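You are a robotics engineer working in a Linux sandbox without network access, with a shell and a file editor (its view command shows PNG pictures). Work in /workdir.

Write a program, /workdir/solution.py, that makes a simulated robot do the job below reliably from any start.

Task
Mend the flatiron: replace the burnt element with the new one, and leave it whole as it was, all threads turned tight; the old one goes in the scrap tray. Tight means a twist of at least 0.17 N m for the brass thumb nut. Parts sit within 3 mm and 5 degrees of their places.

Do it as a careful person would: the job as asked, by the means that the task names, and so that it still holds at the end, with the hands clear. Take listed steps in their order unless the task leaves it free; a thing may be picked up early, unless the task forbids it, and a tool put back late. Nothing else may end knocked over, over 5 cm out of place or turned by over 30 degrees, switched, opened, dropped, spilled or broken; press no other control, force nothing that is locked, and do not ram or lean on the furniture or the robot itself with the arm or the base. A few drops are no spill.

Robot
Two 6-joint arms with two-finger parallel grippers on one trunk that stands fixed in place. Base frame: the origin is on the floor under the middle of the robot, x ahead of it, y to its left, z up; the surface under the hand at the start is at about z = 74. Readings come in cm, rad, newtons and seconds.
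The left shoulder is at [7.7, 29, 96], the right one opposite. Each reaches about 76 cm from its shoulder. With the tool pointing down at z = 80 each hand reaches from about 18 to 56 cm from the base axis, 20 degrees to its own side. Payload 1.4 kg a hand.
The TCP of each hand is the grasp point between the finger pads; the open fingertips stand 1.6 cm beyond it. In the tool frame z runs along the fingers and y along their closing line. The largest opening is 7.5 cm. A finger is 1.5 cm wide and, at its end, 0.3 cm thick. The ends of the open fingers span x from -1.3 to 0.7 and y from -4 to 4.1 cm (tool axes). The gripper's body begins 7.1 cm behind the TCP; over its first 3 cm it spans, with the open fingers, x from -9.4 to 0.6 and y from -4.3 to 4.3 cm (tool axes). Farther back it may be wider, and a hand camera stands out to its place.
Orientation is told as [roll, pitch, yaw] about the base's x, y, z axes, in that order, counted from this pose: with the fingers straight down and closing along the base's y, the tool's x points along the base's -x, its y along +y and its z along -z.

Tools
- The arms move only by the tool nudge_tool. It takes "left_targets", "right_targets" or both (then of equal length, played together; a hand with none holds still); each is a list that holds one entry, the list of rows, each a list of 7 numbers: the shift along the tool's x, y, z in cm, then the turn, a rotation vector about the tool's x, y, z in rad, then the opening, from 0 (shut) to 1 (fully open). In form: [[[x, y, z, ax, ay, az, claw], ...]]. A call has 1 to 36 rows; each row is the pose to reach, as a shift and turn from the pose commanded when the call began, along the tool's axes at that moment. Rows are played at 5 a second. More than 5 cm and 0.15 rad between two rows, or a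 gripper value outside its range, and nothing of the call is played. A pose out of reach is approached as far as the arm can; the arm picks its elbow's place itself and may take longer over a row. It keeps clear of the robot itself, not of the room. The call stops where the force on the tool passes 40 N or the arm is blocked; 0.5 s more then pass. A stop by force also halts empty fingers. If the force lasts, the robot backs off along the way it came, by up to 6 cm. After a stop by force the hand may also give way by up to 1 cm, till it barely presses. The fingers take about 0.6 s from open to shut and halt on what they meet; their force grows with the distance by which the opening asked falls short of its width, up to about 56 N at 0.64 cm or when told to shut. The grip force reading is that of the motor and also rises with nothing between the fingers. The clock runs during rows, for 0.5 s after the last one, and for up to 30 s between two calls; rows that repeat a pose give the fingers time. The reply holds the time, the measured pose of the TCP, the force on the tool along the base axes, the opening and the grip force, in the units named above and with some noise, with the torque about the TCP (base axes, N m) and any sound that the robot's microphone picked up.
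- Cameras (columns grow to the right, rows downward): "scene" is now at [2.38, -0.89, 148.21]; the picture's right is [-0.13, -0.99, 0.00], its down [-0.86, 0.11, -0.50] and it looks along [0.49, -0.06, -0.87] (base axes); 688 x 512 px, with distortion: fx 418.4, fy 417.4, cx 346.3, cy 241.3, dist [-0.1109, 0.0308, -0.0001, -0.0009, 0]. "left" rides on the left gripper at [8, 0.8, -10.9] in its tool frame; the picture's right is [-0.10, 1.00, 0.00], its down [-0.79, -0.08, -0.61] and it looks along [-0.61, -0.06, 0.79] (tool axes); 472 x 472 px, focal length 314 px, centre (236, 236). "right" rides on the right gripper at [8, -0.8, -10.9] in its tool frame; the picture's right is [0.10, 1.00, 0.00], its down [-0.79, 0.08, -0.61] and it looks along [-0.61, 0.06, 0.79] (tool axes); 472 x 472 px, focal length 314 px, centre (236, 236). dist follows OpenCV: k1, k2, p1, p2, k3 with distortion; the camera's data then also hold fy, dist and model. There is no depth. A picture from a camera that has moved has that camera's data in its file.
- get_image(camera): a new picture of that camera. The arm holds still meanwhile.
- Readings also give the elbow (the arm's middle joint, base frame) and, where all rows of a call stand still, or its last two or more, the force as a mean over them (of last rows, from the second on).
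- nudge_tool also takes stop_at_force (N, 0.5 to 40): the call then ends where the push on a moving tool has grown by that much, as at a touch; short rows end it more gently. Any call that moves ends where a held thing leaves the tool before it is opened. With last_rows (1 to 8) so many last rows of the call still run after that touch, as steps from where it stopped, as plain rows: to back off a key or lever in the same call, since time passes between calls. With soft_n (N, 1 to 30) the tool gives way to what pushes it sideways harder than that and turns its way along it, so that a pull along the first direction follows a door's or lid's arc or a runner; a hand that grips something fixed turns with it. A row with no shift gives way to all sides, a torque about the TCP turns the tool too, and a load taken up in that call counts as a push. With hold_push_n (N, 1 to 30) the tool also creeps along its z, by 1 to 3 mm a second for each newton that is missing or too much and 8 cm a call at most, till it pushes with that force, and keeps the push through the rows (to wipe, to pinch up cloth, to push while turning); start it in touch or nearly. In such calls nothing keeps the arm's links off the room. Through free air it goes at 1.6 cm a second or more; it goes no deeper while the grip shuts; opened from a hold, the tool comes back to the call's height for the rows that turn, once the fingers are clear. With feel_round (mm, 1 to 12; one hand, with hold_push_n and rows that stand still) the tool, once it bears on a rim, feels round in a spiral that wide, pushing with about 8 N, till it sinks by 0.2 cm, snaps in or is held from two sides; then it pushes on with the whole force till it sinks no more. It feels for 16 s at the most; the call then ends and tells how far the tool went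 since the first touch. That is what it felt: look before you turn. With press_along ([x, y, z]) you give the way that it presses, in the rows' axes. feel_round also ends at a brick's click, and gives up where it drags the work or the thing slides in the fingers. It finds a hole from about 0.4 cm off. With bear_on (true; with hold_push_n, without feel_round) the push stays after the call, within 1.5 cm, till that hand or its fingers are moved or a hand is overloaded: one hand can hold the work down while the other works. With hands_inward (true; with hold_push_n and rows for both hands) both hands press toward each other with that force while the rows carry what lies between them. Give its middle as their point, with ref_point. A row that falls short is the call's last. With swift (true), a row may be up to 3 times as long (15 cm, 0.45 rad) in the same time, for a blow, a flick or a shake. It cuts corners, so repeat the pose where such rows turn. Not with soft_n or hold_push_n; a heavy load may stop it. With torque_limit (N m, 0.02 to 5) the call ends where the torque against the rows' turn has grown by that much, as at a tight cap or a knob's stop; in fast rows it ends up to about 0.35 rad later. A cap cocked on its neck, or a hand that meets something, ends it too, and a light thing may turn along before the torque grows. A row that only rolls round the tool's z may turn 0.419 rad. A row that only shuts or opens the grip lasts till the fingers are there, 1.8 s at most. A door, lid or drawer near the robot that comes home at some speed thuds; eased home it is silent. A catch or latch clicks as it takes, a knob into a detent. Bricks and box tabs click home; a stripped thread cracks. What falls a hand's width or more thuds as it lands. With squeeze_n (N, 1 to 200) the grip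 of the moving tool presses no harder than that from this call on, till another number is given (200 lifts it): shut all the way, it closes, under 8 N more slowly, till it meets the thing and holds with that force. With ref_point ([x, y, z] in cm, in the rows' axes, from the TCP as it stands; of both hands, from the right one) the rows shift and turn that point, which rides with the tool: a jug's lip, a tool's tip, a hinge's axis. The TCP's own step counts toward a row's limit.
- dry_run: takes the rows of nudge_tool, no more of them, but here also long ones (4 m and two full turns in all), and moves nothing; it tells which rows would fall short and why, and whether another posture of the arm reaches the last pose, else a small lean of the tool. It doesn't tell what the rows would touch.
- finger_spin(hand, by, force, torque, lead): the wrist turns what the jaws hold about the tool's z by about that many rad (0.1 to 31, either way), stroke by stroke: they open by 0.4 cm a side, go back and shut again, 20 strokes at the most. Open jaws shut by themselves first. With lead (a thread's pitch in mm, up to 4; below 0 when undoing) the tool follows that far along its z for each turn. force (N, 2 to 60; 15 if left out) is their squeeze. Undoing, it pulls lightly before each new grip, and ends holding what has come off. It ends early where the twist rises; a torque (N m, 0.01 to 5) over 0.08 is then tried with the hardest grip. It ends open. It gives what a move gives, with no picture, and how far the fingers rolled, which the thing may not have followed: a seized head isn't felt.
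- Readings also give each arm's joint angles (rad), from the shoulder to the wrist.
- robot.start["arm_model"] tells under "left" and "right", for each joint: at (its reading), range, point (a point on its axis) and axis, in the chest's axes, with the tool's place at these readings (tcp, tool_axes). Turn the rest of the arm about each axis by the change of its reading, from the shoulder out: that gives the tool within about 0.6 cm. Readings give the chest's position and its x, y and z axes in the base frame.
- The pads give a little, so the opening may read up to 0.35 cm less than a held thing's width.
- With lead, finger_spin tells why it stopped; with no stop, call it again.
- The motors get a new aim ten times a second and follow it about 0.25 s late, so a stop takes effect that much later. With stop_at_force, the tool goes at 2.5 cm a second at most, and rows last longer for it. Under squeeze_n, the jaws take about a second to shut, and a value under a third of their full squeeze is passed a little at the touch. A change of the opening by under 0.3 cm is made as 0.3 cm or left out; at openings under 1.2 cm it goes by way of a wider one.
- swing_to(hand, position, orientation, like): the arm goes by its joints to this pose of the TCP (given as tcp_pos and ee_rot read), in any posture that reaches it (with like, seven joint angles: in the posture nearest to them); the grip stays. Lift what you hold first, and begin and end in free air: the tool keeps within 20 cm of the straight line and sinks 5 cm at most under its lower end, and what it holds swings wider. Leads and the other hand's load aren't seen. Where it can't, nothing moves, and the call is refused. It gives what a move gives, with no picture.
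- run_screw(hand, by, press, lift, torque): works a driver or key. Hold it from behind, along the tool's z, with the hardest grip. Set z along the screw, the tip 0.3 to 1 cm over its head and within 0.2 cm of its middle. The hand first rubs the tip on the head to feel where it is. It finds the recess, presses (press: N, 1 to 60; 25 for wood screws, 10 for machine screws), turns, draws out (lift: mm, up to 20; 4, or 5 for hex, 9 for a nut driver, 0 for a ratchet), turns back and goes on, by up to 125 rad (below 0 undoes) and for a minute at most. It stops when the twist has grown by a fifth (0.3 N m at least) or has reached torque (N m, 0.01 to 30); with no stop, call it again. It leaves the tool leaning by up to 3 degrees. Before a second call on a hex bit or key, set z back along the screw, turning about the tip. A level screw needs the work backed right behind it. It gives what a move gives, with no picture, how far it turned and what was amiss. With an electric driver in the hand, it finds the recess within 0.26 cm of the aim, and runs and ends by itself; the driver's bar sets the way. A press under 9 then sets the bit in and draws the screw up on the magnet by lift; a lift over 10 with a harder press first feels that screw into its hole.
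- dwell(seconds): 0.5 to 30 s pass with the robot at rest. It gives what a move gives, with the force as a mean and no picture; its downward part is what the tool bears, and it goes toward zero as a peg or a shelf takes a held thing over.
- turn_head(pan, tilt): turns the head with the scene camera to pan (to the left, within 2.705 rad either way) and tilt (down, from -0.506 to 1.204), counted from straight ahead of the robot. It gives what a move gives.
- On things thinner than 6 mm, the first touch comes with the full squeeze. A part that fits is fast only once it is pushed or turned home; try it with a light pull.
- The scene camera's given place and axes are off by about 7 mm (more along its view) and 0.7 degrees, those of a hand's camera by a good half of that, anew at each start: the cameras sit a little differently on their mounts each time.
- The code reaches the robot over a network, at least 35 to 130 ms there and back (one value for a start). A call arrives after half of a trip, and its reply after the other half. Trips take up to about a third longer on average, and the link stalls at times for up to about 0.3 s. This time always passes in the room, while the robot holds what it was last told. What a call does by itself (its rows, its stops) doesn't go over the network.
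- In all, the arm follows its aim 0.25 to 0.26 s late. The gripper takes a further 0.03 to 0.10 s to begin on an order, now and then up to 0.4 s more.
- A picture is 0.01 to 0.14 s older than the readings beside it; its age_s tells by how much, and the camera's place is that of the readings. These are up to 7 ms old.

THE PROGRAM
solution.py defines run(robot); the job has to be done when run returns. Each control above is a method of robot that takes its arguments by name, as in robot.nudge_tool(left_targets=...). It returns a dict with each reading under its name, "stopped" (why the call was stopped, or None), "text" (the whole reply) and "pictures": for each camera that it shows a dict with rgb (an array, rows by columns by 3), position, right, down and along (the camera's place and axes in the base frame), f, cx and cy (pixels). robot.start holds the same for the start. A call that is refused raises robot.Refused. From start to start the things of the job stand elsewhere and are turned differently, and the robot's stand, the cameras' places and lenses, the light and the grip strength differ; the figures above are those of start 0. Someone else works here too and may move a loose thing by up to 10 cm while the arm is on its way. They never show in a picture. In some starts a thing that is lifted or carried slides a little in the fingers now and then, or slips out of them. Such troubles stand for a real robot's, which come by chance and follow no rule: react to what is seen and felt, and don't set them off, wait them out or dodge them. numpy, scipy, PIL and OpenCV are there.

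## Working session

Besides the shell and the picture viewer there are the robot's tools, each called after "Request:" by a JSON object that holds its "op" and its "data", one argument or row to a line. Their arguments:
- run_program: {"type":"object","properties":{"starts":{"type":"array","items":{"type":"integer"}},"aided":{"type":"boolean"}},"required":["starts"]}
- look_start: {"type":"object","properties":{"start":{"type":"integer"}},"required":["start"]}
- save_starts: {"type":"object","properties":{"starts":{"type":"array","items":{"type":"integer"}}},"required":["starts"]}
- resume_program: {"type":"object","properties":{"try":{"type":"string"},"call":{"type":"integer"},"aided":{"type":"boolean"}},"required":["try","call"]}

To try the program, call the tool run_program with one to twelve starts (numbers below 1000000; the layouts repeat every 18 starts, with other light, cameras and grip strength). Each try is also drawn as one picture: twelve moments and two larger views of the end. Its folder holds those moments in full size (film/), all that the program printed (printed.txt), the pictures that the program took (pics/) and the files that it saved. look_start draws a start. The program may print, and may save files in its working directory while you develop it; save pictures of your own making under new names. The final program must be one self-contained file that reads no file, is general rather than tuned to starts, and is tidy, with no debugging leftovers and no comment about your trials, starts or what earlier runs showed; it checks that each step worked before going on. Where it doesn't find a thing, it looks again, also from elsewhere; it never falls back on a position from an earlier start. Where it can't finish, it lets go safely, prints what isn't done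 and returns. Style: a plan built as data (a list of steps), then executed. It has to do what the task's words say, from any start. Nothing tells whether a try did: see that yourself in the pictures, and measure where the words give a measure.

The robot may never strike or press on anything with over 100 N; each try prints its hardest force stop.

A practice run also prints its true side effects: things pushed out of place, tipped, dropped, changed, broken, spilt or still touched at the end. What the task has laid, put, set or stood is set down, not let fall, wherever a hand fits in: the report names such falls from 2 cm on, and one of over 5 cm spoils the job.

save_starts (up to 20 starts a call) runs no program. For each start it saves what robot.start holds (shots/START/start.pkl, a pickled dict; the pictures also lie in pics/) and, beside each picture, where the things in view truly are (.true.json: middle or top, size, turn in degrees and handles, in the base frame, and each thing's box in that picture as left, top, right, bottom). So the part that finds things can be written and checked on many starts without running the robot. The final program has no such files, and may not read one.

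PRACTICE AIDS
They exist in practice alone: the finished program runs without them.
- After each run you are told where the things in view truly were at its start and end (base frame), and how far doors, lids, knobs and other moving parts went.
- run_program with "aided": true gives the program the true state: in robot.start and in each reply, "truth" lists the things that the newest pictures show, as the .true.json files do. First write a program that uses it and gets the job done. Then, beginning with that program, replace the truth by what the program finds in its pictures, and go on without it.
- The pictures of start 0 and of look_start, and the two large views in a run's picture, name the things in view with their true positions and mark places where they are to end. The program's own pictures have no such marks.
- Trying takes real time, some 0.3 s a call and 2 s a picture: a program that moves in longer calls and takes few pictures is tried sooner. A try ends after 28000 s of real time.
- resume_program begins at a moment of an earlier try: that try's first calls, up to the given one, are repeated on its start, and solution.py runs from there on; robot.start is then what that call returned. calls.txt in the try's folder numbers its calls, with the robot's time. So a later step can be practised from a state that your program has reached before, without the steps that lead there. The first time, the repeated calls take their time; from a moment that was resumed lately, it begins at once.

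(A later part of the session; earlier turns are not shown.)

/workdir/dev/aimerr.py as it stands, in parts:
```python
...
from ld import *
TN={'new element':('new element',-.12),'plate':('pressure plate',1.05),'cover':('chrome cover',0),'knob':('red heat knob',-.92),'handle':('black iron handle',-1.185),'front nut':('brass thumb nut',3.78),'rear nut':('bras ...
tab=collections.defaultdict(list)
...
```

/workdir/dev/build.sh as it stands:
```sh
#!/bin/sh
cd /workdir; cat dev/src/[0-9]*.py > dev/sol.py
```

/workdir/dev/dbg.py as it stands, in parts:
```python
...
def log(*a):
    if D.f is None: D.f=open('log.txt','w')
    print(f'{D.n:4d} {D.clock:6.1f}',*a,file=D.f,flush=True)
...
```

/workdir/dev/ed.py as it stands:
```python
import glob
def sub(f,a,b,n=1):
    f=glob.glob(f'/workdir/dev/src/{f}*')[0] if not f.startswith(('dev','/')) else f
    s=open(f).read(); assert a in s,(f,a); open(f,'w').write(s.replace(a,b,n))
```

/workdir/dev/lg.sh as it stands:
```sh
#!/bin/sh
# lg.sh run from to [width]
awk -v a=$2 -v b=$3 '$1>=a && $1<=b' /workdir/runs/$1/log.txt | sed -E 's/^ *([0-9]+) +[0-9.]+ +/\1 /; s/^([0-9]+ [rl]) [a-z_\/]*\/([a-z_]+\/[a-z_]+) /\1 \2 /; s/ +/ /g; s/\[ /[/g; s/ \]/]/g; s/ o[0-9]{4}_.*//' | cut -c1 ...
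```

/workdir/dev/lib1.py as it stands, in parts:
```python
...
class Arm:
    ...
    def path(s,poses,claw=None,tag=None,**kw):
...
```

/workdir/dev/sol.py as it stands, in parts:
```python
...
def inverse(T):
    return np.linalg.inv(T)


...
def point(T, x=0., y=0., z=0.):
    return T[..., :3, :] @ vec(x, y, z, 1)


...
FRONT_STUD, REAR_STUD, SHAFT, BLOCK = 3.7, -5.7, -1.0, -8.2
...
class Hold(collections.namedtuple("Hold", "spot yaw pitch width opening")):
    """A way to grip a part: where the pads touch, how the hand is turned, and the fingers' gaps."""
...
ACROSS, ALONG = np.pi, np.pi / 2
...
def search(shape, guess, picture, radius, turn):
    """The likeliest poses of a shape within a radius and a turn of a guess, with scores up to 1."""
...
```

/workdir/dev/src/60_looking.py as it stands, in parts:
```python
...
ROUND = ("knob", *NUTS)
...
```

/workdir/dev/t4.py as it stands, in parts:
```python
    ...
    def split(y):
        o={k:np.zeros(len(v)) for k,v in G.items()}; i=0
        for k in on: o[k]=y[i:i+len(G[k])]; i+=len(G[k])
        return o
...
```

```bash
cd /workdir; sh dev/lg.sh 021_start68 765 774 200; sh dev/lg.sh 021_start68 786 786 200 | grep -E "burnt|tray|board"; sh dev/lg.sh 021_start68 871 880 200; ls runs/021_start68 | grep -E "^o0(76|77|87|88)"
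```

```text
765 GRASP burnt element d [1.89 0.18 0.37][0.7 11. 0.8] nom [2.01 0.13 0.3][1. 11.5 1.] share [0.72 0.58 0.67 0.71 0.65 0.66 0.75 0.64 0.71 0.8 0.67 0.77 0.73 0.68 0.63 0.56 0.56 0.91] [53.21 -4.49 76
765 T new element [27.8, -16.3, 76.6] -101.0 0 [75.7, 77.6]
765 T burnt element [52.7, -4.8, 78.8] -32.0 0 [77.8, 79.8]
766 r set_down/travel 1 [46.46 -0.34 81.66 y148.4 t[36.7 -23.3]] lag [-0.11 -0.01 -0.47][-0.3 0.3 0.1] F [-0.6, 0.1, -0.5] tw 0.04 g 3.32 41.4
767 r travel/swing 12 [66.20 -3.25 81.86 y-136.2 t[37.2 33.8]] lag [0.05 0.26 0.58][0.1 -0.7 -0.3] F [-2.4, -0.3, 1.0] tw -0.03 g 3.32 41.6
768 r set_down/travel 1 [65.96 -3.34 79.32 y-136.7 t[36.6 33.7]] lag [-0.19 0.17 0.][-0.4 0.3 -0.2] F [-1.5, 0.1, 0.6] tw -0.02 g 3.32 41.8
769 GRASP burnt element d [-0.52 -0.06 0.77][-0.8 0.9 -0.7] nom [1.49 0.07 1.07][0.3 12.3 0.3] share [0.86] [72.75 3.03 77.32 y42.4 t[0.8 1.2]]
769 T new element [27.8, -16.3, 76.6] -101.0 0 [75.7, 77.6]
769 T burnt element [71.0, 2.9, 80.1] 43.0 11 [77.4, 82.8]
770 r lower/steer 4 [65.68 -3.72 78.21 y-137.0 t[37.6 33.9]] lag [0.17 0.42 0.52][-0.4 -0.2 0.2] F [-0.6, 0.4, -1.1] tw -0.03 g 3.32 41.4
771 r lower/steer 3 [65.71 -3.93 78.41 y-138.4 t[38.3 33.7]] lag [0.58 0.49 1.83][0.5 -1.2 -0.4] F [-1.0, -0.7, 5.8] tw -0.12 g 3.32 41.5
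772 r lower/jiggle 18 [65.95 -4.01 78.39 y-138.7 t[38.8 33.3]] lag [0.24 -0.08 0.78][-0. -0.2 -0.7] F [-2.6, -0.9, 3.1] tw -0.1 g 3.32 41.3
773 r lower/steer 2 [65.70 -3.85 78.34 y-137.6 t[38. 34.]] lag [0.64 0.06 1.41][0.7 -1.3 -0.7] F [-1.1, -1.0, 1.3] tw -0.06 g 3.32 41.9
774 r lower/jiggle 18 [66.11 -3.86 78.54 y-137.6 t[38.7 33.6]] lag [0.41 -0.01 1.][0.2 -0.7 -0.7] F [0.2, 0.2, 1.9] tw 0.03 g 3.32 41.6
786 TROUBLE the burnt element doesn't come to rest in its place
786 LOWER burnt element [0.71 -0.09 1.67 y0.4 t[-1.2 0.9]]
786 T burnt element [71.0, 2.7, 79.6] 43.0 13 [76.5, 82.7]
786 T burnt element [71.0, 2.7, 79.6] 43.0 13 [76.5, 82.7]
786 T scrap tray [70.3, 2.2, 76.3] -138.0 0 [74.9, 77.7]
786 T iron repair board [42.7, -10.4, 74.8] -138.0 0 [74.0, 75.7]
871 r glide/steer 2 [48.44 -0.33 79.80 y148.2 t[36.2 -23.5]] lag [-0.15 -0.08 -0.42][-0.3 0.3 0.1] F [1.3, 1.9, -0.9] tw 0.01 g 3.32 41.3
872 GRASP burnt element d [-0.19 -0.21 0.09][0.8 -1.1 0.9] nom [-0.07 -0.15 -0.04][0.6 -1. 0.6] share [0.72 0.6 0.73 0.69 0.6 0.71 0.79 0.58 0.71 0.74 0.62 0.73 0.67 0.54 0.56 0.58 0.63 0.61] [55.93 -
872 T new element [27.8, -16.3, 76.6] -101.0 0 [75.7, 77.6]
872 T burnt element [54.5, -4.9, 78.8] -33.0 1 [77.8, 79.9]
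873 r set_down/travel 1 [48.45 -0.29 81.02 y148.0 t[36.3 -23.4]] lag [-0.14 -0.03 -0.31][-0.2 0.2 0.1] F [-0.7, -0.4, -0.5] tw 0.01 g 3.32 41.4
874 r travel/swing 12 [64.83 -3.67 80.46 y-137.8 t[30.3 28.5]] lag [-0.53 0.08 -0.98][-0.7 1.7 -0.1] F [-2.0, -1.2, 0.0] tw -0.02 g 3.32 40.7
875 r set_down/travel 1 [65.75 -3.30 80.65 y-136.6 t[32.2 29.3]] lag [0.4 0.44 1.11][0.4 -1.2 -0.1] F [4.4, 1.6, 0.2] tw -0.03 g 3.32 41.0
876 GRASP burnt element d [0.14 0.05 -0.][-0.4 0.8 -0.1] nom [0.07 -0.11 -0.04][0.2 -0.2 0.5] share [0.84] [72.24 2.61 78.58 y42.4 t[-0.4 0.1]]
876 T new element [27.8, -16.3, 76.6] -101.0 0 [75.7, 77.6]
876 T burnt element [70.7, 2.8, 80.2] 42.0 1 [79.1, 81.4]
877 r lower/steer 3 [65.03 -3.79 78.27 y-137.4 t[31.4 29.1]] lag [-0.07 0.3 0.33][0.1 -0.3 0.3] F [-2.5, -0.4, -0.3] tw -0.01 g 3.32 41.3
878 r lower/steer 2 [65.31 -3.80 77.51 y-137.4 t[31.9 28.9]] lag [-0.15 0.18 0.32][-0.1 -0. 0.3] F [-2.1, -1.1, -0.3] tw -0.01 g 3.32 41.0
879 r lower/steer 2 [65.62 -3.68 77.25 y-137.3 t[32.2 29.3]] lag [0.08 0.19 0.76][0.1 -0.2 0.3] F [1.4, 0.1, -0.6] tw -0.02 g 3.32 41.0
880 r lower/steer 2 [65.80 -3.67 77.19 y-137.0 t[32.8 29.3]] lag [0.49 0.2 1.4][0.5 -1.2 0.1] F [-0.4, 0.0, 1.6] tw 0.01 g 3.32 41.0
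880 LOWER burnt element [0.35 -0.29 0.04 y-0.1 t[-1.1 0.4]]
880 T soleplate [27.7, -16.4, 80.9] -101.0 0 [74.9, 86.9]
880 T new element [27.8, -16.3, 76.6] -101.0 0 [75.7, 77.6]
880 T burnt element [70.5, 2.4, 76.4] 42.0 1 [75.3, 77.6]
o0765_grasp_burnt_element.jpg
o0769_grasp_burnt_element.jpg
o0872_grasp_burnt_element.jpg
o0876_grasp_burnt_element.jpg
o0886_see_burnt_element.jpg
```

```bash
cd /workdir; sh dev/lg.sh 021_start68 753 764 220 | grep -v "T new"; echo; sh dev/lg.sh 021_start68 807 822 150 | grep -v "T new" | grep -E "SEE|GRASP|T burnt|grip"; cd runs/021_start68; python -c "
import cv2,numpy as np,glob
f=sorted(glob.glob('o075[4-9]*'))[:1]+['o0765_grasp_burnt_element.jpg','o0769_grasp_burnt_element.jpg']
print(f);cv2.imwrite('/workdir/view/m.png',np.hstack([cv2.imread(x)[:,:708] for x in f]))"
```

```text
753 SEE burnt element True [54.13 -5.29 75.03 y-32.4 t[0.4 0.2]] d [0.03 0.12 -0.35][-0.2 0.1 -1.2] score [0.51 0.44 0.41] share [0.68 0.75 0.32 0.75 0.82] view [0.9 0.9 0.93 0.9 0.91] 0.1s
753 T burnt element [52.8, -4.8, 75.8] -33.0 0 [74.9, 76.8]
753 TAKE right burnt element 0.0 -0.86 0.3
754 r travel/swing 14 [46.76 -0.47 81.56 y147.8 t[36.4 -23.3]] lag [0.18 0.02 0.09][0.1 -0. -0.] F [2.5, 1.4, -0.1] tw 0.0 g 5.02 0.0
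755 r glance/snapshot 1 [46.76 -0.48 81.50 y147.8 t[36.3 -23.4]] lag [0.17 0. 0.04][0.1 0. -0.1] F [-0.2, -0.5, -0.4] tw 0.0 g 5.02 0.0
756 SEE burnt element True [54.02 -5.07 74.80 y-32.6 t[0.4 0.]] d [-0.12 0.22 -0.23][0.2 -0. -0.2] score [0.72 0.57 0.53] share [0.91 0.52 0.58 0.89 0.91] view [1. 1. 1. 1. 1.] 0.2s
756 T burnt element [52.8, -4.8, 75.8] -33.0 0 [74.9, 76.8]
757 r glide/steer 1 [46.46 -0.31 81.32 y147.3 t[36.2 -23.5]] lag [0.18 -0.04 0.09][0.2 0.1 -0.3] F [-0.9, -2.3, 0.4] tw 0.0 g 5.02 0.0
758 r glide/steer 3 [46.49 -0.22 79.24 y147.0 t[36.3 -23.5]] lag [0.19 0.01 0.29][0.4 -0.1 -0.5] F [0.5, 0.4, -0.6] tw 0.02 g 5.02 0.1
759 r glide/steer 3 [46.63 -0.15 76.67 y147.5 t[36.5 -23.3]] lag [0.34 0.11 0.22][0.5 -0.3 -0.5] F [-0.3, -1.3, 0.5] tw -0.04 g 5.02 0.0
760 r glide/steer 1 [46.63 -0.19 76.70 y147.6 t[36.7 -23.2]] lag [0.45 0.13 0.19][0.6 -0.6 -0.3] F [0.5, 1.0, 1.5] tw 0.01 g 5.02 0.1
761 r grip/set_fingers 1 [46.56 -0.34 76.72 y148.1 t[36.7 -23.3]] lag [0.38 -0.01 0.21][0.2 -0.6 -0.1] F [0.2, -0.8, -0.4] tw -0.02 g 3.32 41.4
762 r take/lift 1 [46.57 -0.34 76.78 y148.2 t[36.6 -23.5]] lag [0.01 -0.01 -0.24][-0.1 0.1 -0.1] F [1.1, 0.9, -1.2] tw -0.01 g 3.32 41.8
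763 r glide/steer 2 [46.54 -0.33 77.98 y148.3 t[36.6 -23.4]] lag [-0.01 0. -0.51][-0.2 0.2 -0.] F [0.3, 1.2, -0.2] tw -0.01 g 3.32 41.6
764 r glide/steer 2 [46.47 -0.38 79.68 y148.5 t[36.6 -23.5]] lag [-0.1 -0.04 -0.55][-0.5 0.4 0.] F [0.4, 0.5, -0.4] tw -0.02 g 3.32 41.4

809 SEE burnt element True [54.59 -5.05 74.78 y-32.5 t[0.3 -0.2]] d [0.4 -0.16 -0.06][-0.1 -0.1 0.2] score [0.76 0.6 0.58] share [0.93 0.51 0.93 0.93 
809 T burnt element [53.3, -4.8, 75.8] -33.0 0 [74.9, 76.8]
814 r grip/set_fingers 1 [47.03 -0.23 76.67 y147.5 t[36.8 -23.1]] lag [0.04 0.24 0.28][0.4 -0.4 0.1] F [-1.9, -1.8, 1.3] tw 0.02 g 3.32 41.4
818 GRASP burnt element d [1.91 -0.15 0.39][-0.6 11. -0.5] nom [1.9 -0.18 0.39][-0.4 11.3 -0.6] share [0.72 0.6 0.74 0.7 0.6 0.72 0.8 0.54 0.67 0.73 0
818 T burnt element [53.2, -4.9, 78.6] -33.0 0 [77.6, 79.6]
822 GRASP burnt element d [-0.05 0.08 0.15][0.3 0.7 -0.1] nom [1.85 -0.09 0.54][-0.1 12. -0.6] share [0.76] [72.26 2.47 77.29 y41.7 t[0.8 0.9]]
822 T burnt element [71.1, 3.0, 80.2] 41.0 11 [77.5, 82.9]
['o0756_see_burnt_element.jpg', 'o0765_grasp_burnt_element.jpg', 'o0769_grasp_burnt_element.jpg']
```

View /workdir/view/m.png

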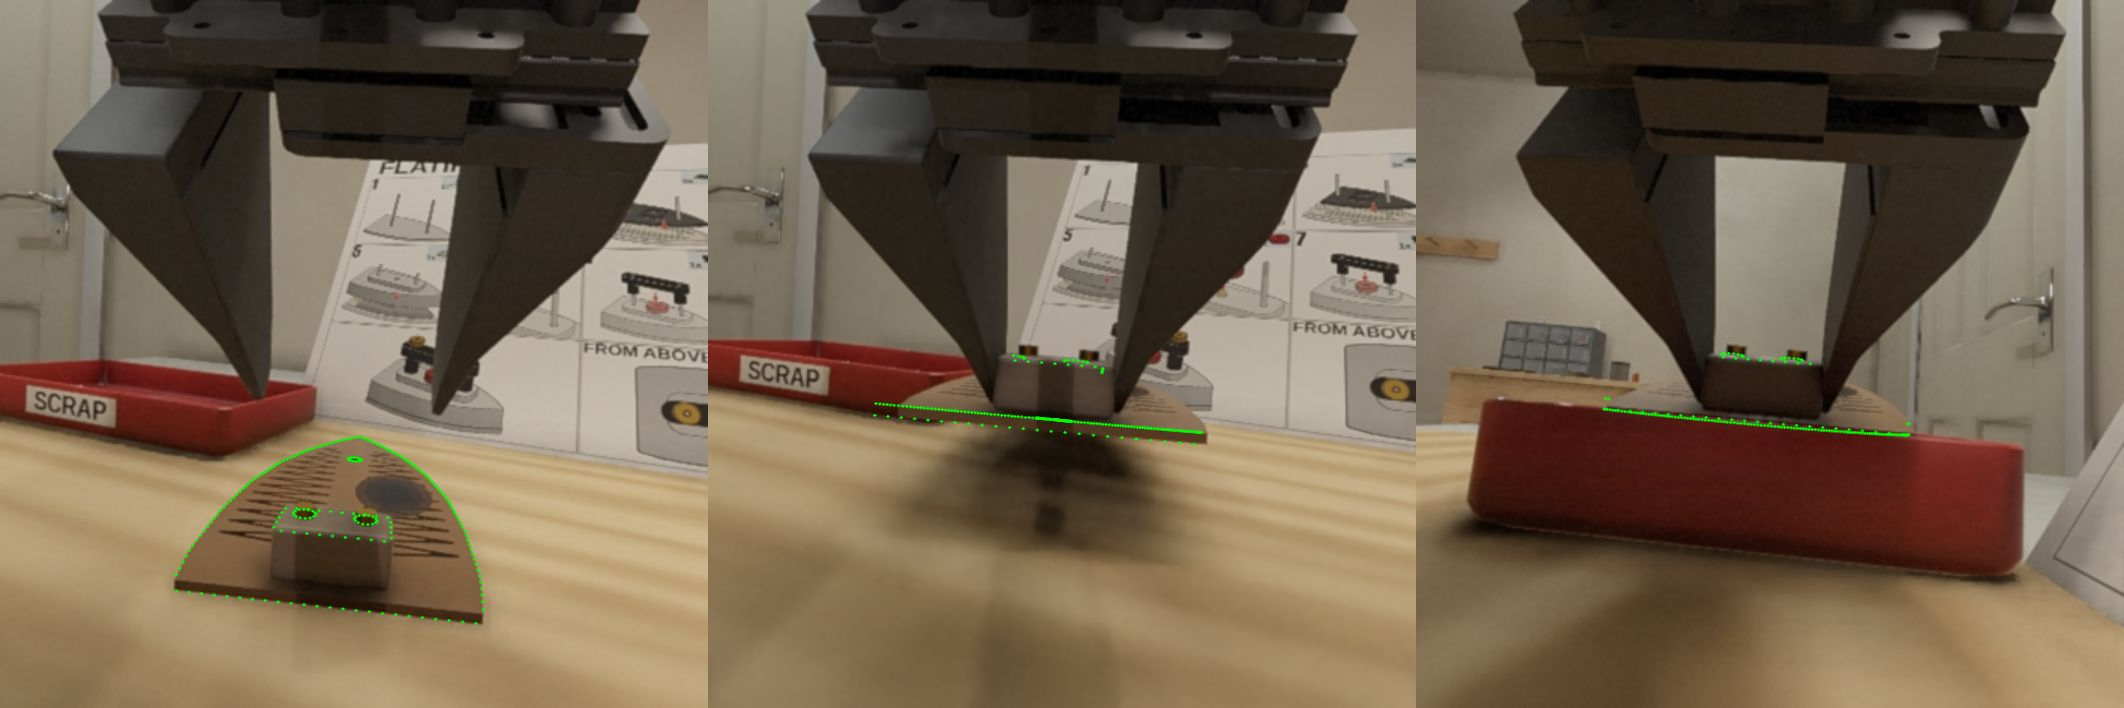

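```bash
cd /workdir; cat > /tmp/e.py <<'E'
import sys; sys.path.insert(0,'/workdir/dev')
from ed import sub
sub('60','''        trials.append((share - 0.12 * bool(trials), T))''','''        edge_on = arm.held not in ROUND and point(inverse(T) @ picture.eye)[2] < 1.5
        trials.append((0 if edge_on else share - 0.12 * bool(trials), T))''')
E
python /tmp/e.py; grep -E "TROUBLE" runs/021_start56/log.txt | cut -c1-100; n=$(grep "held up" runs/021_start56/log.txt | head -1 | awk '{print $1}'); sh dev/lg.sh 021_start56 $((n-9)) $((n+9)) 200 | grep -v -E "T (brass|red|black|chrome|scrap|iron rep|new)"
```

```text
 364  514.0 TROUBLE the right hand is held up
 909 1194.5 TROUBLE the front nut isn't as it was put
 962 1270.7 TROUBLE the front nut is not to be seen
 974 1287.6 TROUBLE the fingers missed the front nut
1019 1345.6 TROUBLE the right hand has no free way
1061 1407.8 TROUBLE the front nut isn't as it was put
355 r travel/swing 7 [31.19 -24.07 91.36 y-147.6 t[-8.1 -5.2]] lag [-0.2 -0.1 0.12][-0. -0.1 0.1] F [-1.1, -0.7, -0.3] tw 0.01 g 4.96 0.0
356 r glance/snapshot 1 [31.19 -24.07 91.36 y-147.6 t[-8. -5.2]] lag [-0.21 -0.1 0.12][0.1 -0.2 0.1] F [-1.0, -0.9, 0.6] tw 0.03 g 4.96 0.1
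357 SEE soleplate True [31.33 -24.92 75.09 y-57.6 t[0.4 0.2]] d [-0.37 0.04 0.06][-0.1 0.3 0.] score [0.79 0.62 0.61] share [0.94 0.47 0.52 0.94 0.94] view [0.99 0.98 1. 0.99 0.99] 0.4s
357 T soleplate [31.5, -24.6, 80.9] -57.0 0 [74.9, 86.9]
358 r glide/steer 1 [31.07 -23.90 91.30 y-147.5 t[-8.3 -5.4]] lag [-0.13 -0.02 0.22][0. -0.5 0.2] F [-0.5, -0.7, 0.5] tw -0.03 g 4.96 0.1
359 r glide/steer 3 [31.08 -23.84 89.39 y-147.8 t[-8.6 -5.4]] lag [-0.11 0.04 0.39][-0. -0.3 -0.] F [-0.1, 0.9, 0.8] tw 0.02 g 4.96 0.1
360 r glide/steer 3 [31.12 -23.85 87.07 y-147.7 t[-8.5 -5.4]] lag [-0.05 0.09 0.34][-0. -0.1 -0.1] F [-0.5, -0.1, 0.9] tw 0.0 g 4.96 0.2
361 r glide/steer 3 [31.14 -23.89 85.12 y-147.5 t[-8.2 -5.4]] lag [0.03 0.11 0.42][-0. -0.4 -0.] F [0.9, 0.3, 0.2] tw 0.0 g 4.96 0.0
362 r glide/steer 3 [31.00 -23.90 82.95 y-147.5 t[-8.5 -5.3]] lag [-0.02 0.12 0.43][0. -0.3 0.] F [-0.4, 0.0, 0.8] tw 0.01 g 4.96 0.1
363 r glide/steer 3 [31.06 -23.88 81.03 y-147.5 t[-8.8 -5.4]] lag [-0.01 0.15 0.59][0. -0. 0.2] F [0.6, 0.3, 6.4] tw -0.05 g 4.96 0.1
364 r glide/steer 3 [31.09 -23.70 80.79 y-147.3 t[-8.9 -4.7]] lag [0.03 0.37 2.6][0.7 0.4 0.4] F [4.1, -1.0, 17.1] tw -0.13 g 4.96 0.1
364 TROUBLE the right hand is held up
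364 RECOVER
364 T soleplate [31.5, -24.6, 80.9] -57.0 0 [74.9, 86.9]
364 T pressure plate [32.1, -25.4, 76.8] -57.0 0 [76.0, 77.6]
364 T thermostat [31.0, -23.8, 78.9] -57.0 0 [76.8, 81.1]
364 T burnt element [31.4, -24.4, 76.6] -57.0 0 [75.7, 77.6]
365 r withdraw/travel 7 [30.86 -23.93 90.95 y-147.5 t[-8.9 -5.]] lag [-0.19 0.14 -0.12][0.4 0.3 0.2] F [-1.2, 0.0, -1.3] tw -0.01 g 4.96 0.1
366 r travel/swing 11 [26.90 -41.68 99.84 y152.1 t[8.2 -4.3]] lag [-0.1 0.32 -0.16][0.3 0.4 0.8] F [-0.7, -0.2, -0.2] tw 0.06 g 4.96 0.0
368 TAKE right plate 1.6 0.17 -2.5
369 r travel/swing 10 [30.96 -24.04 91.33 y-148.2 t[-8.6 -5.]] lag [-0.08 -0.12 0.03][0.3 -0. -0.6] F [-1.6, 0.0, 0.5] tw -0.01 g 4.96 0.2
370 r glance/snapshot 1 [30.97 -24.00 91.32 y-148.1 t[-8.5 -4.9]] lag [-0.07 -0.08 0.03][0.4 -0.1 -0.5] F [-0.4, -1.1, -0.3] tw -0.02 g 4.96 0.1
371 SEE soleplate True [31.32 -24.97 75.12 y-57.4 t[0.4 0.2]] d [-0. -0.06 0.03][-0.1 0.1 0.2] score [0.75 0.59 0.56] share [0.94 0.67 0.48 0.94 0.94] view [0.99 1. 0.99 0.99 0.99] 0.4s
371 T soleplate [31.5, -24.5, 80.9] -57.0 0 [74.9, 86.9]
372 r glide/steer 1 [31.02 -24.10 91.23 y-147.5 t[-8.7 -5.6]] lag [-0.04 -0.1 0.02][0.2 -0. -0.6] F [-1.3, -0.6, -1.1] tw 0.01 g 4.96 0.1
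373 r glide/steer 3 [31.21 -23.95 88.91 y-147.3 t[-8.5 -5.6]] lag [0.15 0.02 0.18][0.3 -0.2 -0.4] F [0.5, 0.8, 0.4] tw 0.01 g 4.96 0.0
```

```bash
cd /workdir; cat > /tmp/c.py <<'E'
import re,glob,numpy as np
for f in sorted(glob.glob('/workdir/runs/0[12][019]_start*/log.txt')):
    if not re.search('019|020|021',f): continue
    step='';out=[]
    for l in open(f):
        if ' STEP ' in l: step=l; done=False
        if 'take off the plate' not in step: continue
        if 'grip/set' in l: done=True
        k=re.search(r'glide/steer \d+ \[(\S+) (\S+) (\S+) y(\S+).*lag \[\s*(\S+)\s+(\S+)\s+([^\s\]]+)\s*\].* F \[(\S+), (\S+), (\S+)\]',l)
        if k and not done:
            v=[float(x) for x in k.groups()]; y=np.radians(v[3])
            if v[2]<84: out.append(f'{v[2]:.1f}:{v[4]*np.cos(y)+v[5]*np.sin(y):+.1f},{v[6]:.1f},{v[9]:.0f}')
    print(f.split('/')[-2][2:],' '.join(out[:5]))
E
python /tmp/c.py; cat dev/mock.sh
```

```text
9_start0 83.2:+0.1,0.2,1 81.0:+0.1,0.2,0 78.9:+0.1,0.2,-0
9_start1 82.8:-0.0,0.3,0 80.7:+0.0,0.3,0 78.7:-0.1,0.4,1 78.6:-0.1,0.3,1
9_start14 83.0:-0.0,0.3,2 80.8:-0.2,0.2,0 78.8:-0.2,0.3,0
9_start17 83.8:-0.1,0.3,0 81.2:-0.2,0.2,-0 78.8:-0.2,0.2,-0
9_start2 83.7:-0.3,0.3,0 81.2:-0.3,0.2,0 78.8:-0.3,0.3,-0
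9_start3 83.7:-0.1,0.3,-0 81.4:-0.1,0.4,-0 78.7:-0.0,0.3,1 78.6:-0.0,0.1,-0 78.6:-0.0,-0.0,0
9_start4 83.0:+0.1,0.2,0 80.9:+0.1,0.2,1 78.9:+0.2,0.2,0
9_start7 83.0:-0.1,0.4,0 80.8:-0.1,0.3,0 78.8:-0.2,0.2,1
9_start8 83.0:-0.1,0.2,0 80.8:-0.0,0.2,0 78.8:+0.0,0.2,0
9_start9 83.0:-0.0,0.3,1 80.9:-0.1,0.3,-0 78.7:-0.1,0.3,0
0_start41 83.5:-0.1,0.3,0 81.2:-0.1,0.3,0 78.5:-0.2,0.2,0 78.5:-0.3,0.0,1 78.5:-0.3,-0.1,0
0_start42 83.0:-0.1,0.6,2 80.4:-0.2,0.3,0 78.6:-0.1,0.3,0
0_start44 83.8:-0.1,0.1,0 81.4:-0.2,0.2,0 79.0:-0.3,0.3,0
0_start46 82.9:-0.1,0.4,0 80.8:-0.2,0.4,1 78.6:-0.2,0.3,1
0_start47 83.0:-0.2,0.2,1 80.8:-0.1,0.2,1 78.8:-0.1,0.2,1
0_start48 83.2:-0.1,0.3,-0 80.9:-0.2,0.2,1 78.9:-0.2,0.2,0
0_start49 83.0:-0.0,0.2,0 80.7:-0.2,0.2,1 78.7:-0.2,0.3,0
0_start50 83.2:-0.2,0.2,-0 81.0:-0.2,0.1,1 79.0:-0.3,0.1,0
0_start51 83.0:-0.2,0.2,1 80.9:-0.2,0.2,0 78.8:-0.2,0.3,1
0_start52 83.7:-0.2,0.2,1 81.1:-0.0,0.1,1 78.7:-0.0,0.1,0
1_start54 82.8:-0.2,0.3,1 80.7:-0.2,0.3,0 78.5:-0.2,0.3,-0
1_start55 82.8:-0.1,0.2,0 80.6:-0.2,0.2,0 78.6:-0.4,0.2,1
1_start56 83.0:-0.0,0.4,1 81.0:-0.1,0.6,6 80.8:-0.2,2.6,17 83.8:-0.1,0.2,0 81.3:-0.1,0.2,-0
1_start57 83.6:-0.2,0.3,0 81.0:-0.2,0.2,0 78.7:-0.2,0.2,1
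1_start61 83.5:-0.1,0.5,1 81.0:-0.1,0.3,-1 78.7:-0.1,0.4,-0
1_start62 82.9:-0.0,0.1,0 80.9:-0.0,0.2,-0 78.7:-0.1,0.2,1
1_start67 82.8:-0.0,0.2,-0 80.8:-0.2,0.3,1 78.6:-0.1,0.3,2
1_start68 82.8:-0.2,0.2,-0 80.8:-0.2,0.3,0 78.6:-0.3,0.2,1
1_start69 83.2:-0.1,0.3,0 81.2:-0.2,0.4,-1 79.0:-0.1,0.3,0
1_start71 82.8:-0.2,0.2,1 80.8:-0.3,0.2,0 78.8:-0.2,0.2,-0
#!/bin/sh
cd /workdir; sh dev/build.sh; export OMP_NUM_THREADS=1; python dev/t8.py 0 1 2 3 4 5 6 7 8 > /tmp/m1 2>&1 & python dev/t8.py 9 10 11 12 13 14 15 16 17 > /tmp/m2 2>&1; wait; cat /tmp/m1 /tmp/m2 | sed 's/\(fron\|rear\):r[-0-9./]* *//g' | cut -c1-200
```

```bash
cd /workdir; python - <<'E'
import sys; sys.path.insert(0,'/workdir/dev')
from ed import sub
sub('25','Hold((SHAFT, 0.1, 1.6), ALONG, 0.17, 3.58, 5.0)','Hold((SHAFT, 0.1, 1.6), ALONG, 0.2, 3.58, 5.0)')
E
for r in 56 62; do echo == $r; sed -n '/STEP 21/,/STEP 23/p' runs/021_start$r/log.txt | grep -v "86.3\] " | grep -A1 -E " NUT |TAKE|TROUBLE|TUMBLE|LOWER" | grep -E " NUT |TAKE|TROUBLE|TUMBLE|LOWER|T brass" | sed -E 's/^ *([0-9]+) +[0-9.]+ +/\1 /; s/ +/ /g; s/ o[0-9]{4}_.*//; s/front nut//; s/brass thumb nut//' | cut -c1-110; done
```

```text
== 56
799 TUMBLE 3
799 TAKE left  0.0 -0.36 2.5
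816 LOWER  [0.20 0.06 -0.26 y-0.3 t[0.2 0.2]]
829 NUT  True [40.08 4.16 75.77] tilt 40.0 [0.33 0.9 0.85] other 0.6
829 T  [39.6, 4.6, 75.9] -50.0 40 [74.3, 77.6]
829 TAKE left  0.0 -0.72 2.5
839 NUT  True [40.1 4.14 75.66] tilt 40.0 [0.92 0.94 0.8 ] other 0.56
839 T  [39.6, 4.6, 75.9] -50.0 40 [74.3, 77.6]
855 LOWER  [0.22 -0.04 -0.22 y-0.0 t[0. 0.]]
868 NUT  True [34.02 0.2 75.71] tilt 40.0 [0.82 0.92 0.93] other 0.61
868 T  [33.6, 0.4, 75.9] 31.0 40 [74.3, 77.6]
868 TAKE right  0.0 -0.96 2.5
879 NUT  True [34.01 0.21 75.82] tilt 40.0 [0.81 0.83 0.9 ] other 0.5
879 T  [33.6, 0.4, 75.9] 31.0 40 [74.3, 77.6]
896 LOWER  [0.37 0.22 -0.05 y0.5 t[ 0.5 -0.2]]
909 NUT  True [34.95 -0.96 75.45] tilt 40.0 [0.52 0.67 0.78] other 0.65
909 T  [34.5, -0.8, 76.2] 34.0 90 [74.5, 77.8]
909 TROUBLE the  isn't as it was put
912 TUMBLED
923 NUT  True [34.7 -1.07 75.82] tilt 90.0 [0.56 0.79 0.69] other 0.58
923 T  [34.5, -0.8, 76.2] 34.0 90 [74.5, 77.8]
923 TAKE right  0.0 -0.96 1.9
933 NUT  False [34.36 -1.3 76.02] tilt 90.0 [0.58 0.72 0.52] other 0.55
933 T  [34.5, -0.8, 76.2] 34.0 90 [74.5, 77.8]
944 NUT  False [35.16 -1.38 75.57] tilt 40.0 [0.66 0.46 0.71] other 0.56
944 T  [34.5, -0.8, 76.2] 34.0 90 [74.5, 77.8]
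962 NUT  False [34.5 -1.22 75.73] tilt 90.0 [0.54 0.59 0.8 ] other 0.63
962 T  [34.5, -0.8, 76.2] 34.0 90 [74.5, 77.8]
962 TROUBLE the  is not to be seen
965 TAKE right  1.6 0 2.5
974 TROUBLE the fingers missed the 
978 TAKE right  1.6 0 2.5
990 NUT  False [34.3 -1.25 75.42] tilt 0.0 [0.52 0.72 0.64] other 0.6
990 T  [34.3, -0.9, 76.1] 38.0 90 [74.6, 77.6]
1001 NUT  False [35.03 -1.34 75.63] tilt 40.0 [0.51 0.58 0.62] other 0.54
1001 T  [34.3, -0.9, 76.1] 38.0 90 [74.6, 77.6]
1019 NUT  True [34.59 -1.36 76.04] tilt 90.0 [0.78 0.74 0.56] other 0.58
1019 T  [34.3, -0.9, 76.1] 38.0 90 [74.6, 77.6]
1019 TROUBLE the right hand has no free way
1022 TAKE right  0.0 -0.96 2.1
1032 NUT  True [34.7 -1.14 75.79] tilt 90.0 [0.66 0.71 0.61] other 0.56
1032 T  [34.3, -0.9, 76.1] 38.0 90 [74.6, 77.6]
1048 LOWER  [0.09 0.08 -0.19 y0.1 t[-0.1 -0.1]]
1061 NUT  True [38.26 0.27 75.59] tilt 0.0 [0.98 0.91 0.9 ] other 0.61
1061 T  [37.8, 0.5, 75.7] 10.0 0 [74.9, 76.5]
1061 TROUBLE the  isn't as it was put
1064 TAKE right  1.6 0 2.5
== 62
791 TUMBLE 3
791 TAKE right  3.1 0.36 2.5
809 LOWER  [0.01 0.10 -0.03 y-0.1 t[-0. -0.3]]
822 NUT  True [29.33 -6.21 76.03] tilt 40.0 [0.89 0.9 0.9 ] other 0.57
822 T  [30.0, -6.0, 75.9] 148.0 40 [74.3, 77.6]
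822 TAKE left  0.0 -0.6 2.5
833 NUT  True [29.42 -6.13 75.94] tilt 40.0 [0.84 0.76 0.92] other 0.54
833 T  [30.0, -6.0, 75.9] 148.0 40 [74.3, 77.6]
848 LOWER  [-0.07 -0.00 -0.07 y0.2 t[0.1 0.1]]
861 NUT  True [29.98 -1.51 75.97] tilt 40.0 [0.83 0.98 0.94] other 0.6
861 T  [30.6, -1.5, 75.9] -120.0 40 [74.3, 77.6]
861 TAKE right  0.0 -0.96 2.5
872 NUT  True [30.02 -1.66 75.92] tilt 40.0 [0.91 0.96 0.96] other 0.69
872 T  [30.6, -1.5, 75.9] -120.0 40 [74.3, 77.6]
887 LOWER  [0.48 -0.00 -0.06 y-0.2 t[ 0.8 -0.3]]
900 NUT  True [29.74 -1.45 75.72] tilt 40.0 [0.6 0.62 0.74] other 0.59
900 T  [30.4, -1.0, 76.2] -115.0 90 [74.7, 77.6]
900 TROUBLE the  isn't as it was put
903 TUMBLED
914 NUT  True [29.75 -1.24 76.18] tilt 90.0 [0.55 0.6 0.9 ] other 0.59
914 T  [30.4, -1.0, 76.2] -115.0 90 [74.7, 77.6]
914 TAKE right  0.0 -0.96 2.3
924 NUT  False [30.15 -0.96 75.74] tilt 40.0 [0.5 0.69 0.63] other 0.59
924 T  [30.4, -1.0, 76.2] -115.0 90 [74.7, 77.6]
935 NUT  False [73.7 -4.61 76.4 ] tilt 40.0 [0.71 0.89 0.53] other 0.68
935 T  [30.4, -1.0, 76.2] -115.0 90 [74.7, 77.6]
953 NUT  False [29.82 -0.95 75.89] tilt 90.0 [0.55 0.77 0.5 ] other 0.57
953 T  [30.4, -1.0, 76.2] -115.0 90 [74.7, 77.6]
953 TROUBLE the  is not to be seen
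956 TAKE left  1.6 0.0 2.5
967 TROUBLE the fingers missed the 
971 TAKE left  1.6 0.0 2.5
983 NUT  False [31.53 1.33 76.09] tilt 90.0 [0.04 0.01 0. ] other 0.01
983 T  [30.8, 11.4, 76.2] 89.0 90 [74.5, 77.8]
994 NUT  False [74.06 -6.26 76.12] tilt 90.0 [0.49 0.45 0.47] other 0.45
994 T  [30.8, 11.4, 76.2] 89.0 90 [74.5, 77.8]
1012 NUT  False [30.38 11.31 75.63] tilt 40.0 [0.71 0.46 0.68] other 0.59
1012 T  [30.8, 11.4, 76.2] 89.0 90 [74.5, 77.8]
1012 TROUBLE the  is not to be seen
1015 TAKE right  1.6 0 0.3
1025 TROUBLE the fingers missed the 
1029 TAKE left  1.6 0.0 2.5
1041 NUT  False [30.69 6.72 76.09] tilt 40.0 [0.48 0.46 0.58] other 0.47
1041 T  [31.2, 5.7, 76.2] -74.0 90 [74.4, 77.9]
1052 NUT  False [72.95 -1.03 74.82] tilt 40.0 [0.7 0.63 0.66] other 0.52
1052 T  [31.2, 5.7, 76.2] -74.0 90 [74.4, 77.9]
1070 NUT  True [30.61 5.48 76.08] tilt 90.0 [0.67 0.54 0.91] other 0.58
1070 T  [31.2, 5.7, 76.2] -74.0 90 [74.4, 77.9]
1070 TROUBLE the  has been moved
1073 TAKE left  0.0 -0.96 1.2
1083 NUT  True [30.61 5.66 76.09] tilt 90.0 [0.66 0.78 0.85] other 0.6
1083 T  [31.2, 5.7, 76.2] -74.0 90 [74.4, 77.9]
1100 LOWER  [0.39 -0.02 -0.46 y0.0 t[-0. -0.]]
1113 NUT  True [33.65 0.04 75.81] tilt 40.0 [0.95 0.81 0.85] other 0.57
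1113 T  [34.2, 0.3, 75.9] -77.0 40 [74.3, 77.6]
1113 TAKE right  3.1 0.36 2.5
1124 NUT  True [33.81 0.1 75.89] tilt 40.0 [0.9 0.9 0.93] other 0.64
1124 T  [34.2, 0.3, 75.9] -77.0 40 [74.3, 77.6]
1140 LOWER  [0.02 0.04 -0.02 y-0.0 t[-0.3 0.1]]
1153 NUT  True [27.7 -2.1 75.62] tilt 0.0 [0.95 0.96 0.96] other 0.7
1153 T  [28.3, -1.9, 75.7] -106.0 0 [74.9, 76.5]
1153 TAKE left  1.6 0.0 2.5
1171 LOWER  [0.10 0.00 -0.11 y-0.1 t[-0. 0.]]
1184 NUT  True [25.21 -6.8 75.57] tilt 0.0 [0.93 0.95 1. ] other 0.69
1184 T  [26.0, -6.6, 75.7] -92.0 0 [74.9, 76.5]
1184 TAKE right  1.6 0 2.5
```

```bash
cd /workdir; grep -h "SITS" runs/021_start54/log.txt | tail -8 | sed -E 's/ +/ /g; s/ o[0-9]{4}_.*//'; echo; for p in knob cover handle nut "new element" plate; do grep -h "SITS" runs/02[01]*/log.txt | grep "$p" | sed -E 's/.*(True|False) \[([^]]*)\]\[([^]]*)\] ([0-9.]+) .*/\2 \3 \4/' | python -c "
import sys,numpy as np
A=np.loadtxt(sys.stdin); print('$p',len(A),'pos',np.sort(np.linalg.norm(A[:,:3],axis=1))[-4:].round(2),'rot',np.sort(np.linalg.norm(A[:,3:6],axis=1))[-2:].round(1),'share',np.sort(A[:,6])[:4])"; done
```

```text
 598 743.9 SITS handle True [-0.03 0.02 -0.05][0.3 0.4 0.1] 0.95 1.0
1018 1271.2 SITS cover True [-0.05 0.07 0.11][ 0. 0.7 -0.2] 0.81 0.92
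1018 1271.2 SITS knob False [ 0.02 -0.17 0.73][ 0. -0. 0.] 0.53 1.0
1027 1283.0 SITS cover True [-0.01 0.01 -0.01][0.5 0.4 0.1] 0.92 0.96
1027 1283.0 SITS knob True [-0.17 -0.15 0.15][ 0. -0. 0.] 0.87 1.0
1027 1283.0 SITS handle True [ 0.02 -0.04 0.05][ 0.1 -0.7 0.1] 0.87 1.0
1027 1283.0 SITS front nut True [-0.03 0.02 0.03][-0. 0. 0.] 0.88 1.0
1027 1283.0 SITS rear nut True [-0.14 -0.01 0.02][ 0. -0. 0.] 0.85 1.0

knob 37 pos [0.27 0.29 0.34 0.75] rot [0. 0.] share [0.53 0.66 0.77 0.82]
cover 38 pos [0.11 0.14 0.14 0.22] rot [1.9 1.9] share [0.71 0.71 0.72 0.74]
handle 38 pos [0.19 0.21 0.22 0.22] rot [1. 1.] share [0.75 0.85 0.87 0.87]
nut 34 pos [0.19 0.23 0.27 0.28] rot [0. 0.] share [0.77 0.78 0.8  0.82]
new element 19 pos [0.18 0.18 0.19 0.2 ] rot [0.5 0.5] share [0.72 0.77 0.77 0.8 ]
plate 19 pos [0.23 0.25 0.27 0.28] rot [0.7 0.7] share [0.92 0.95 0.97 0.97]
```

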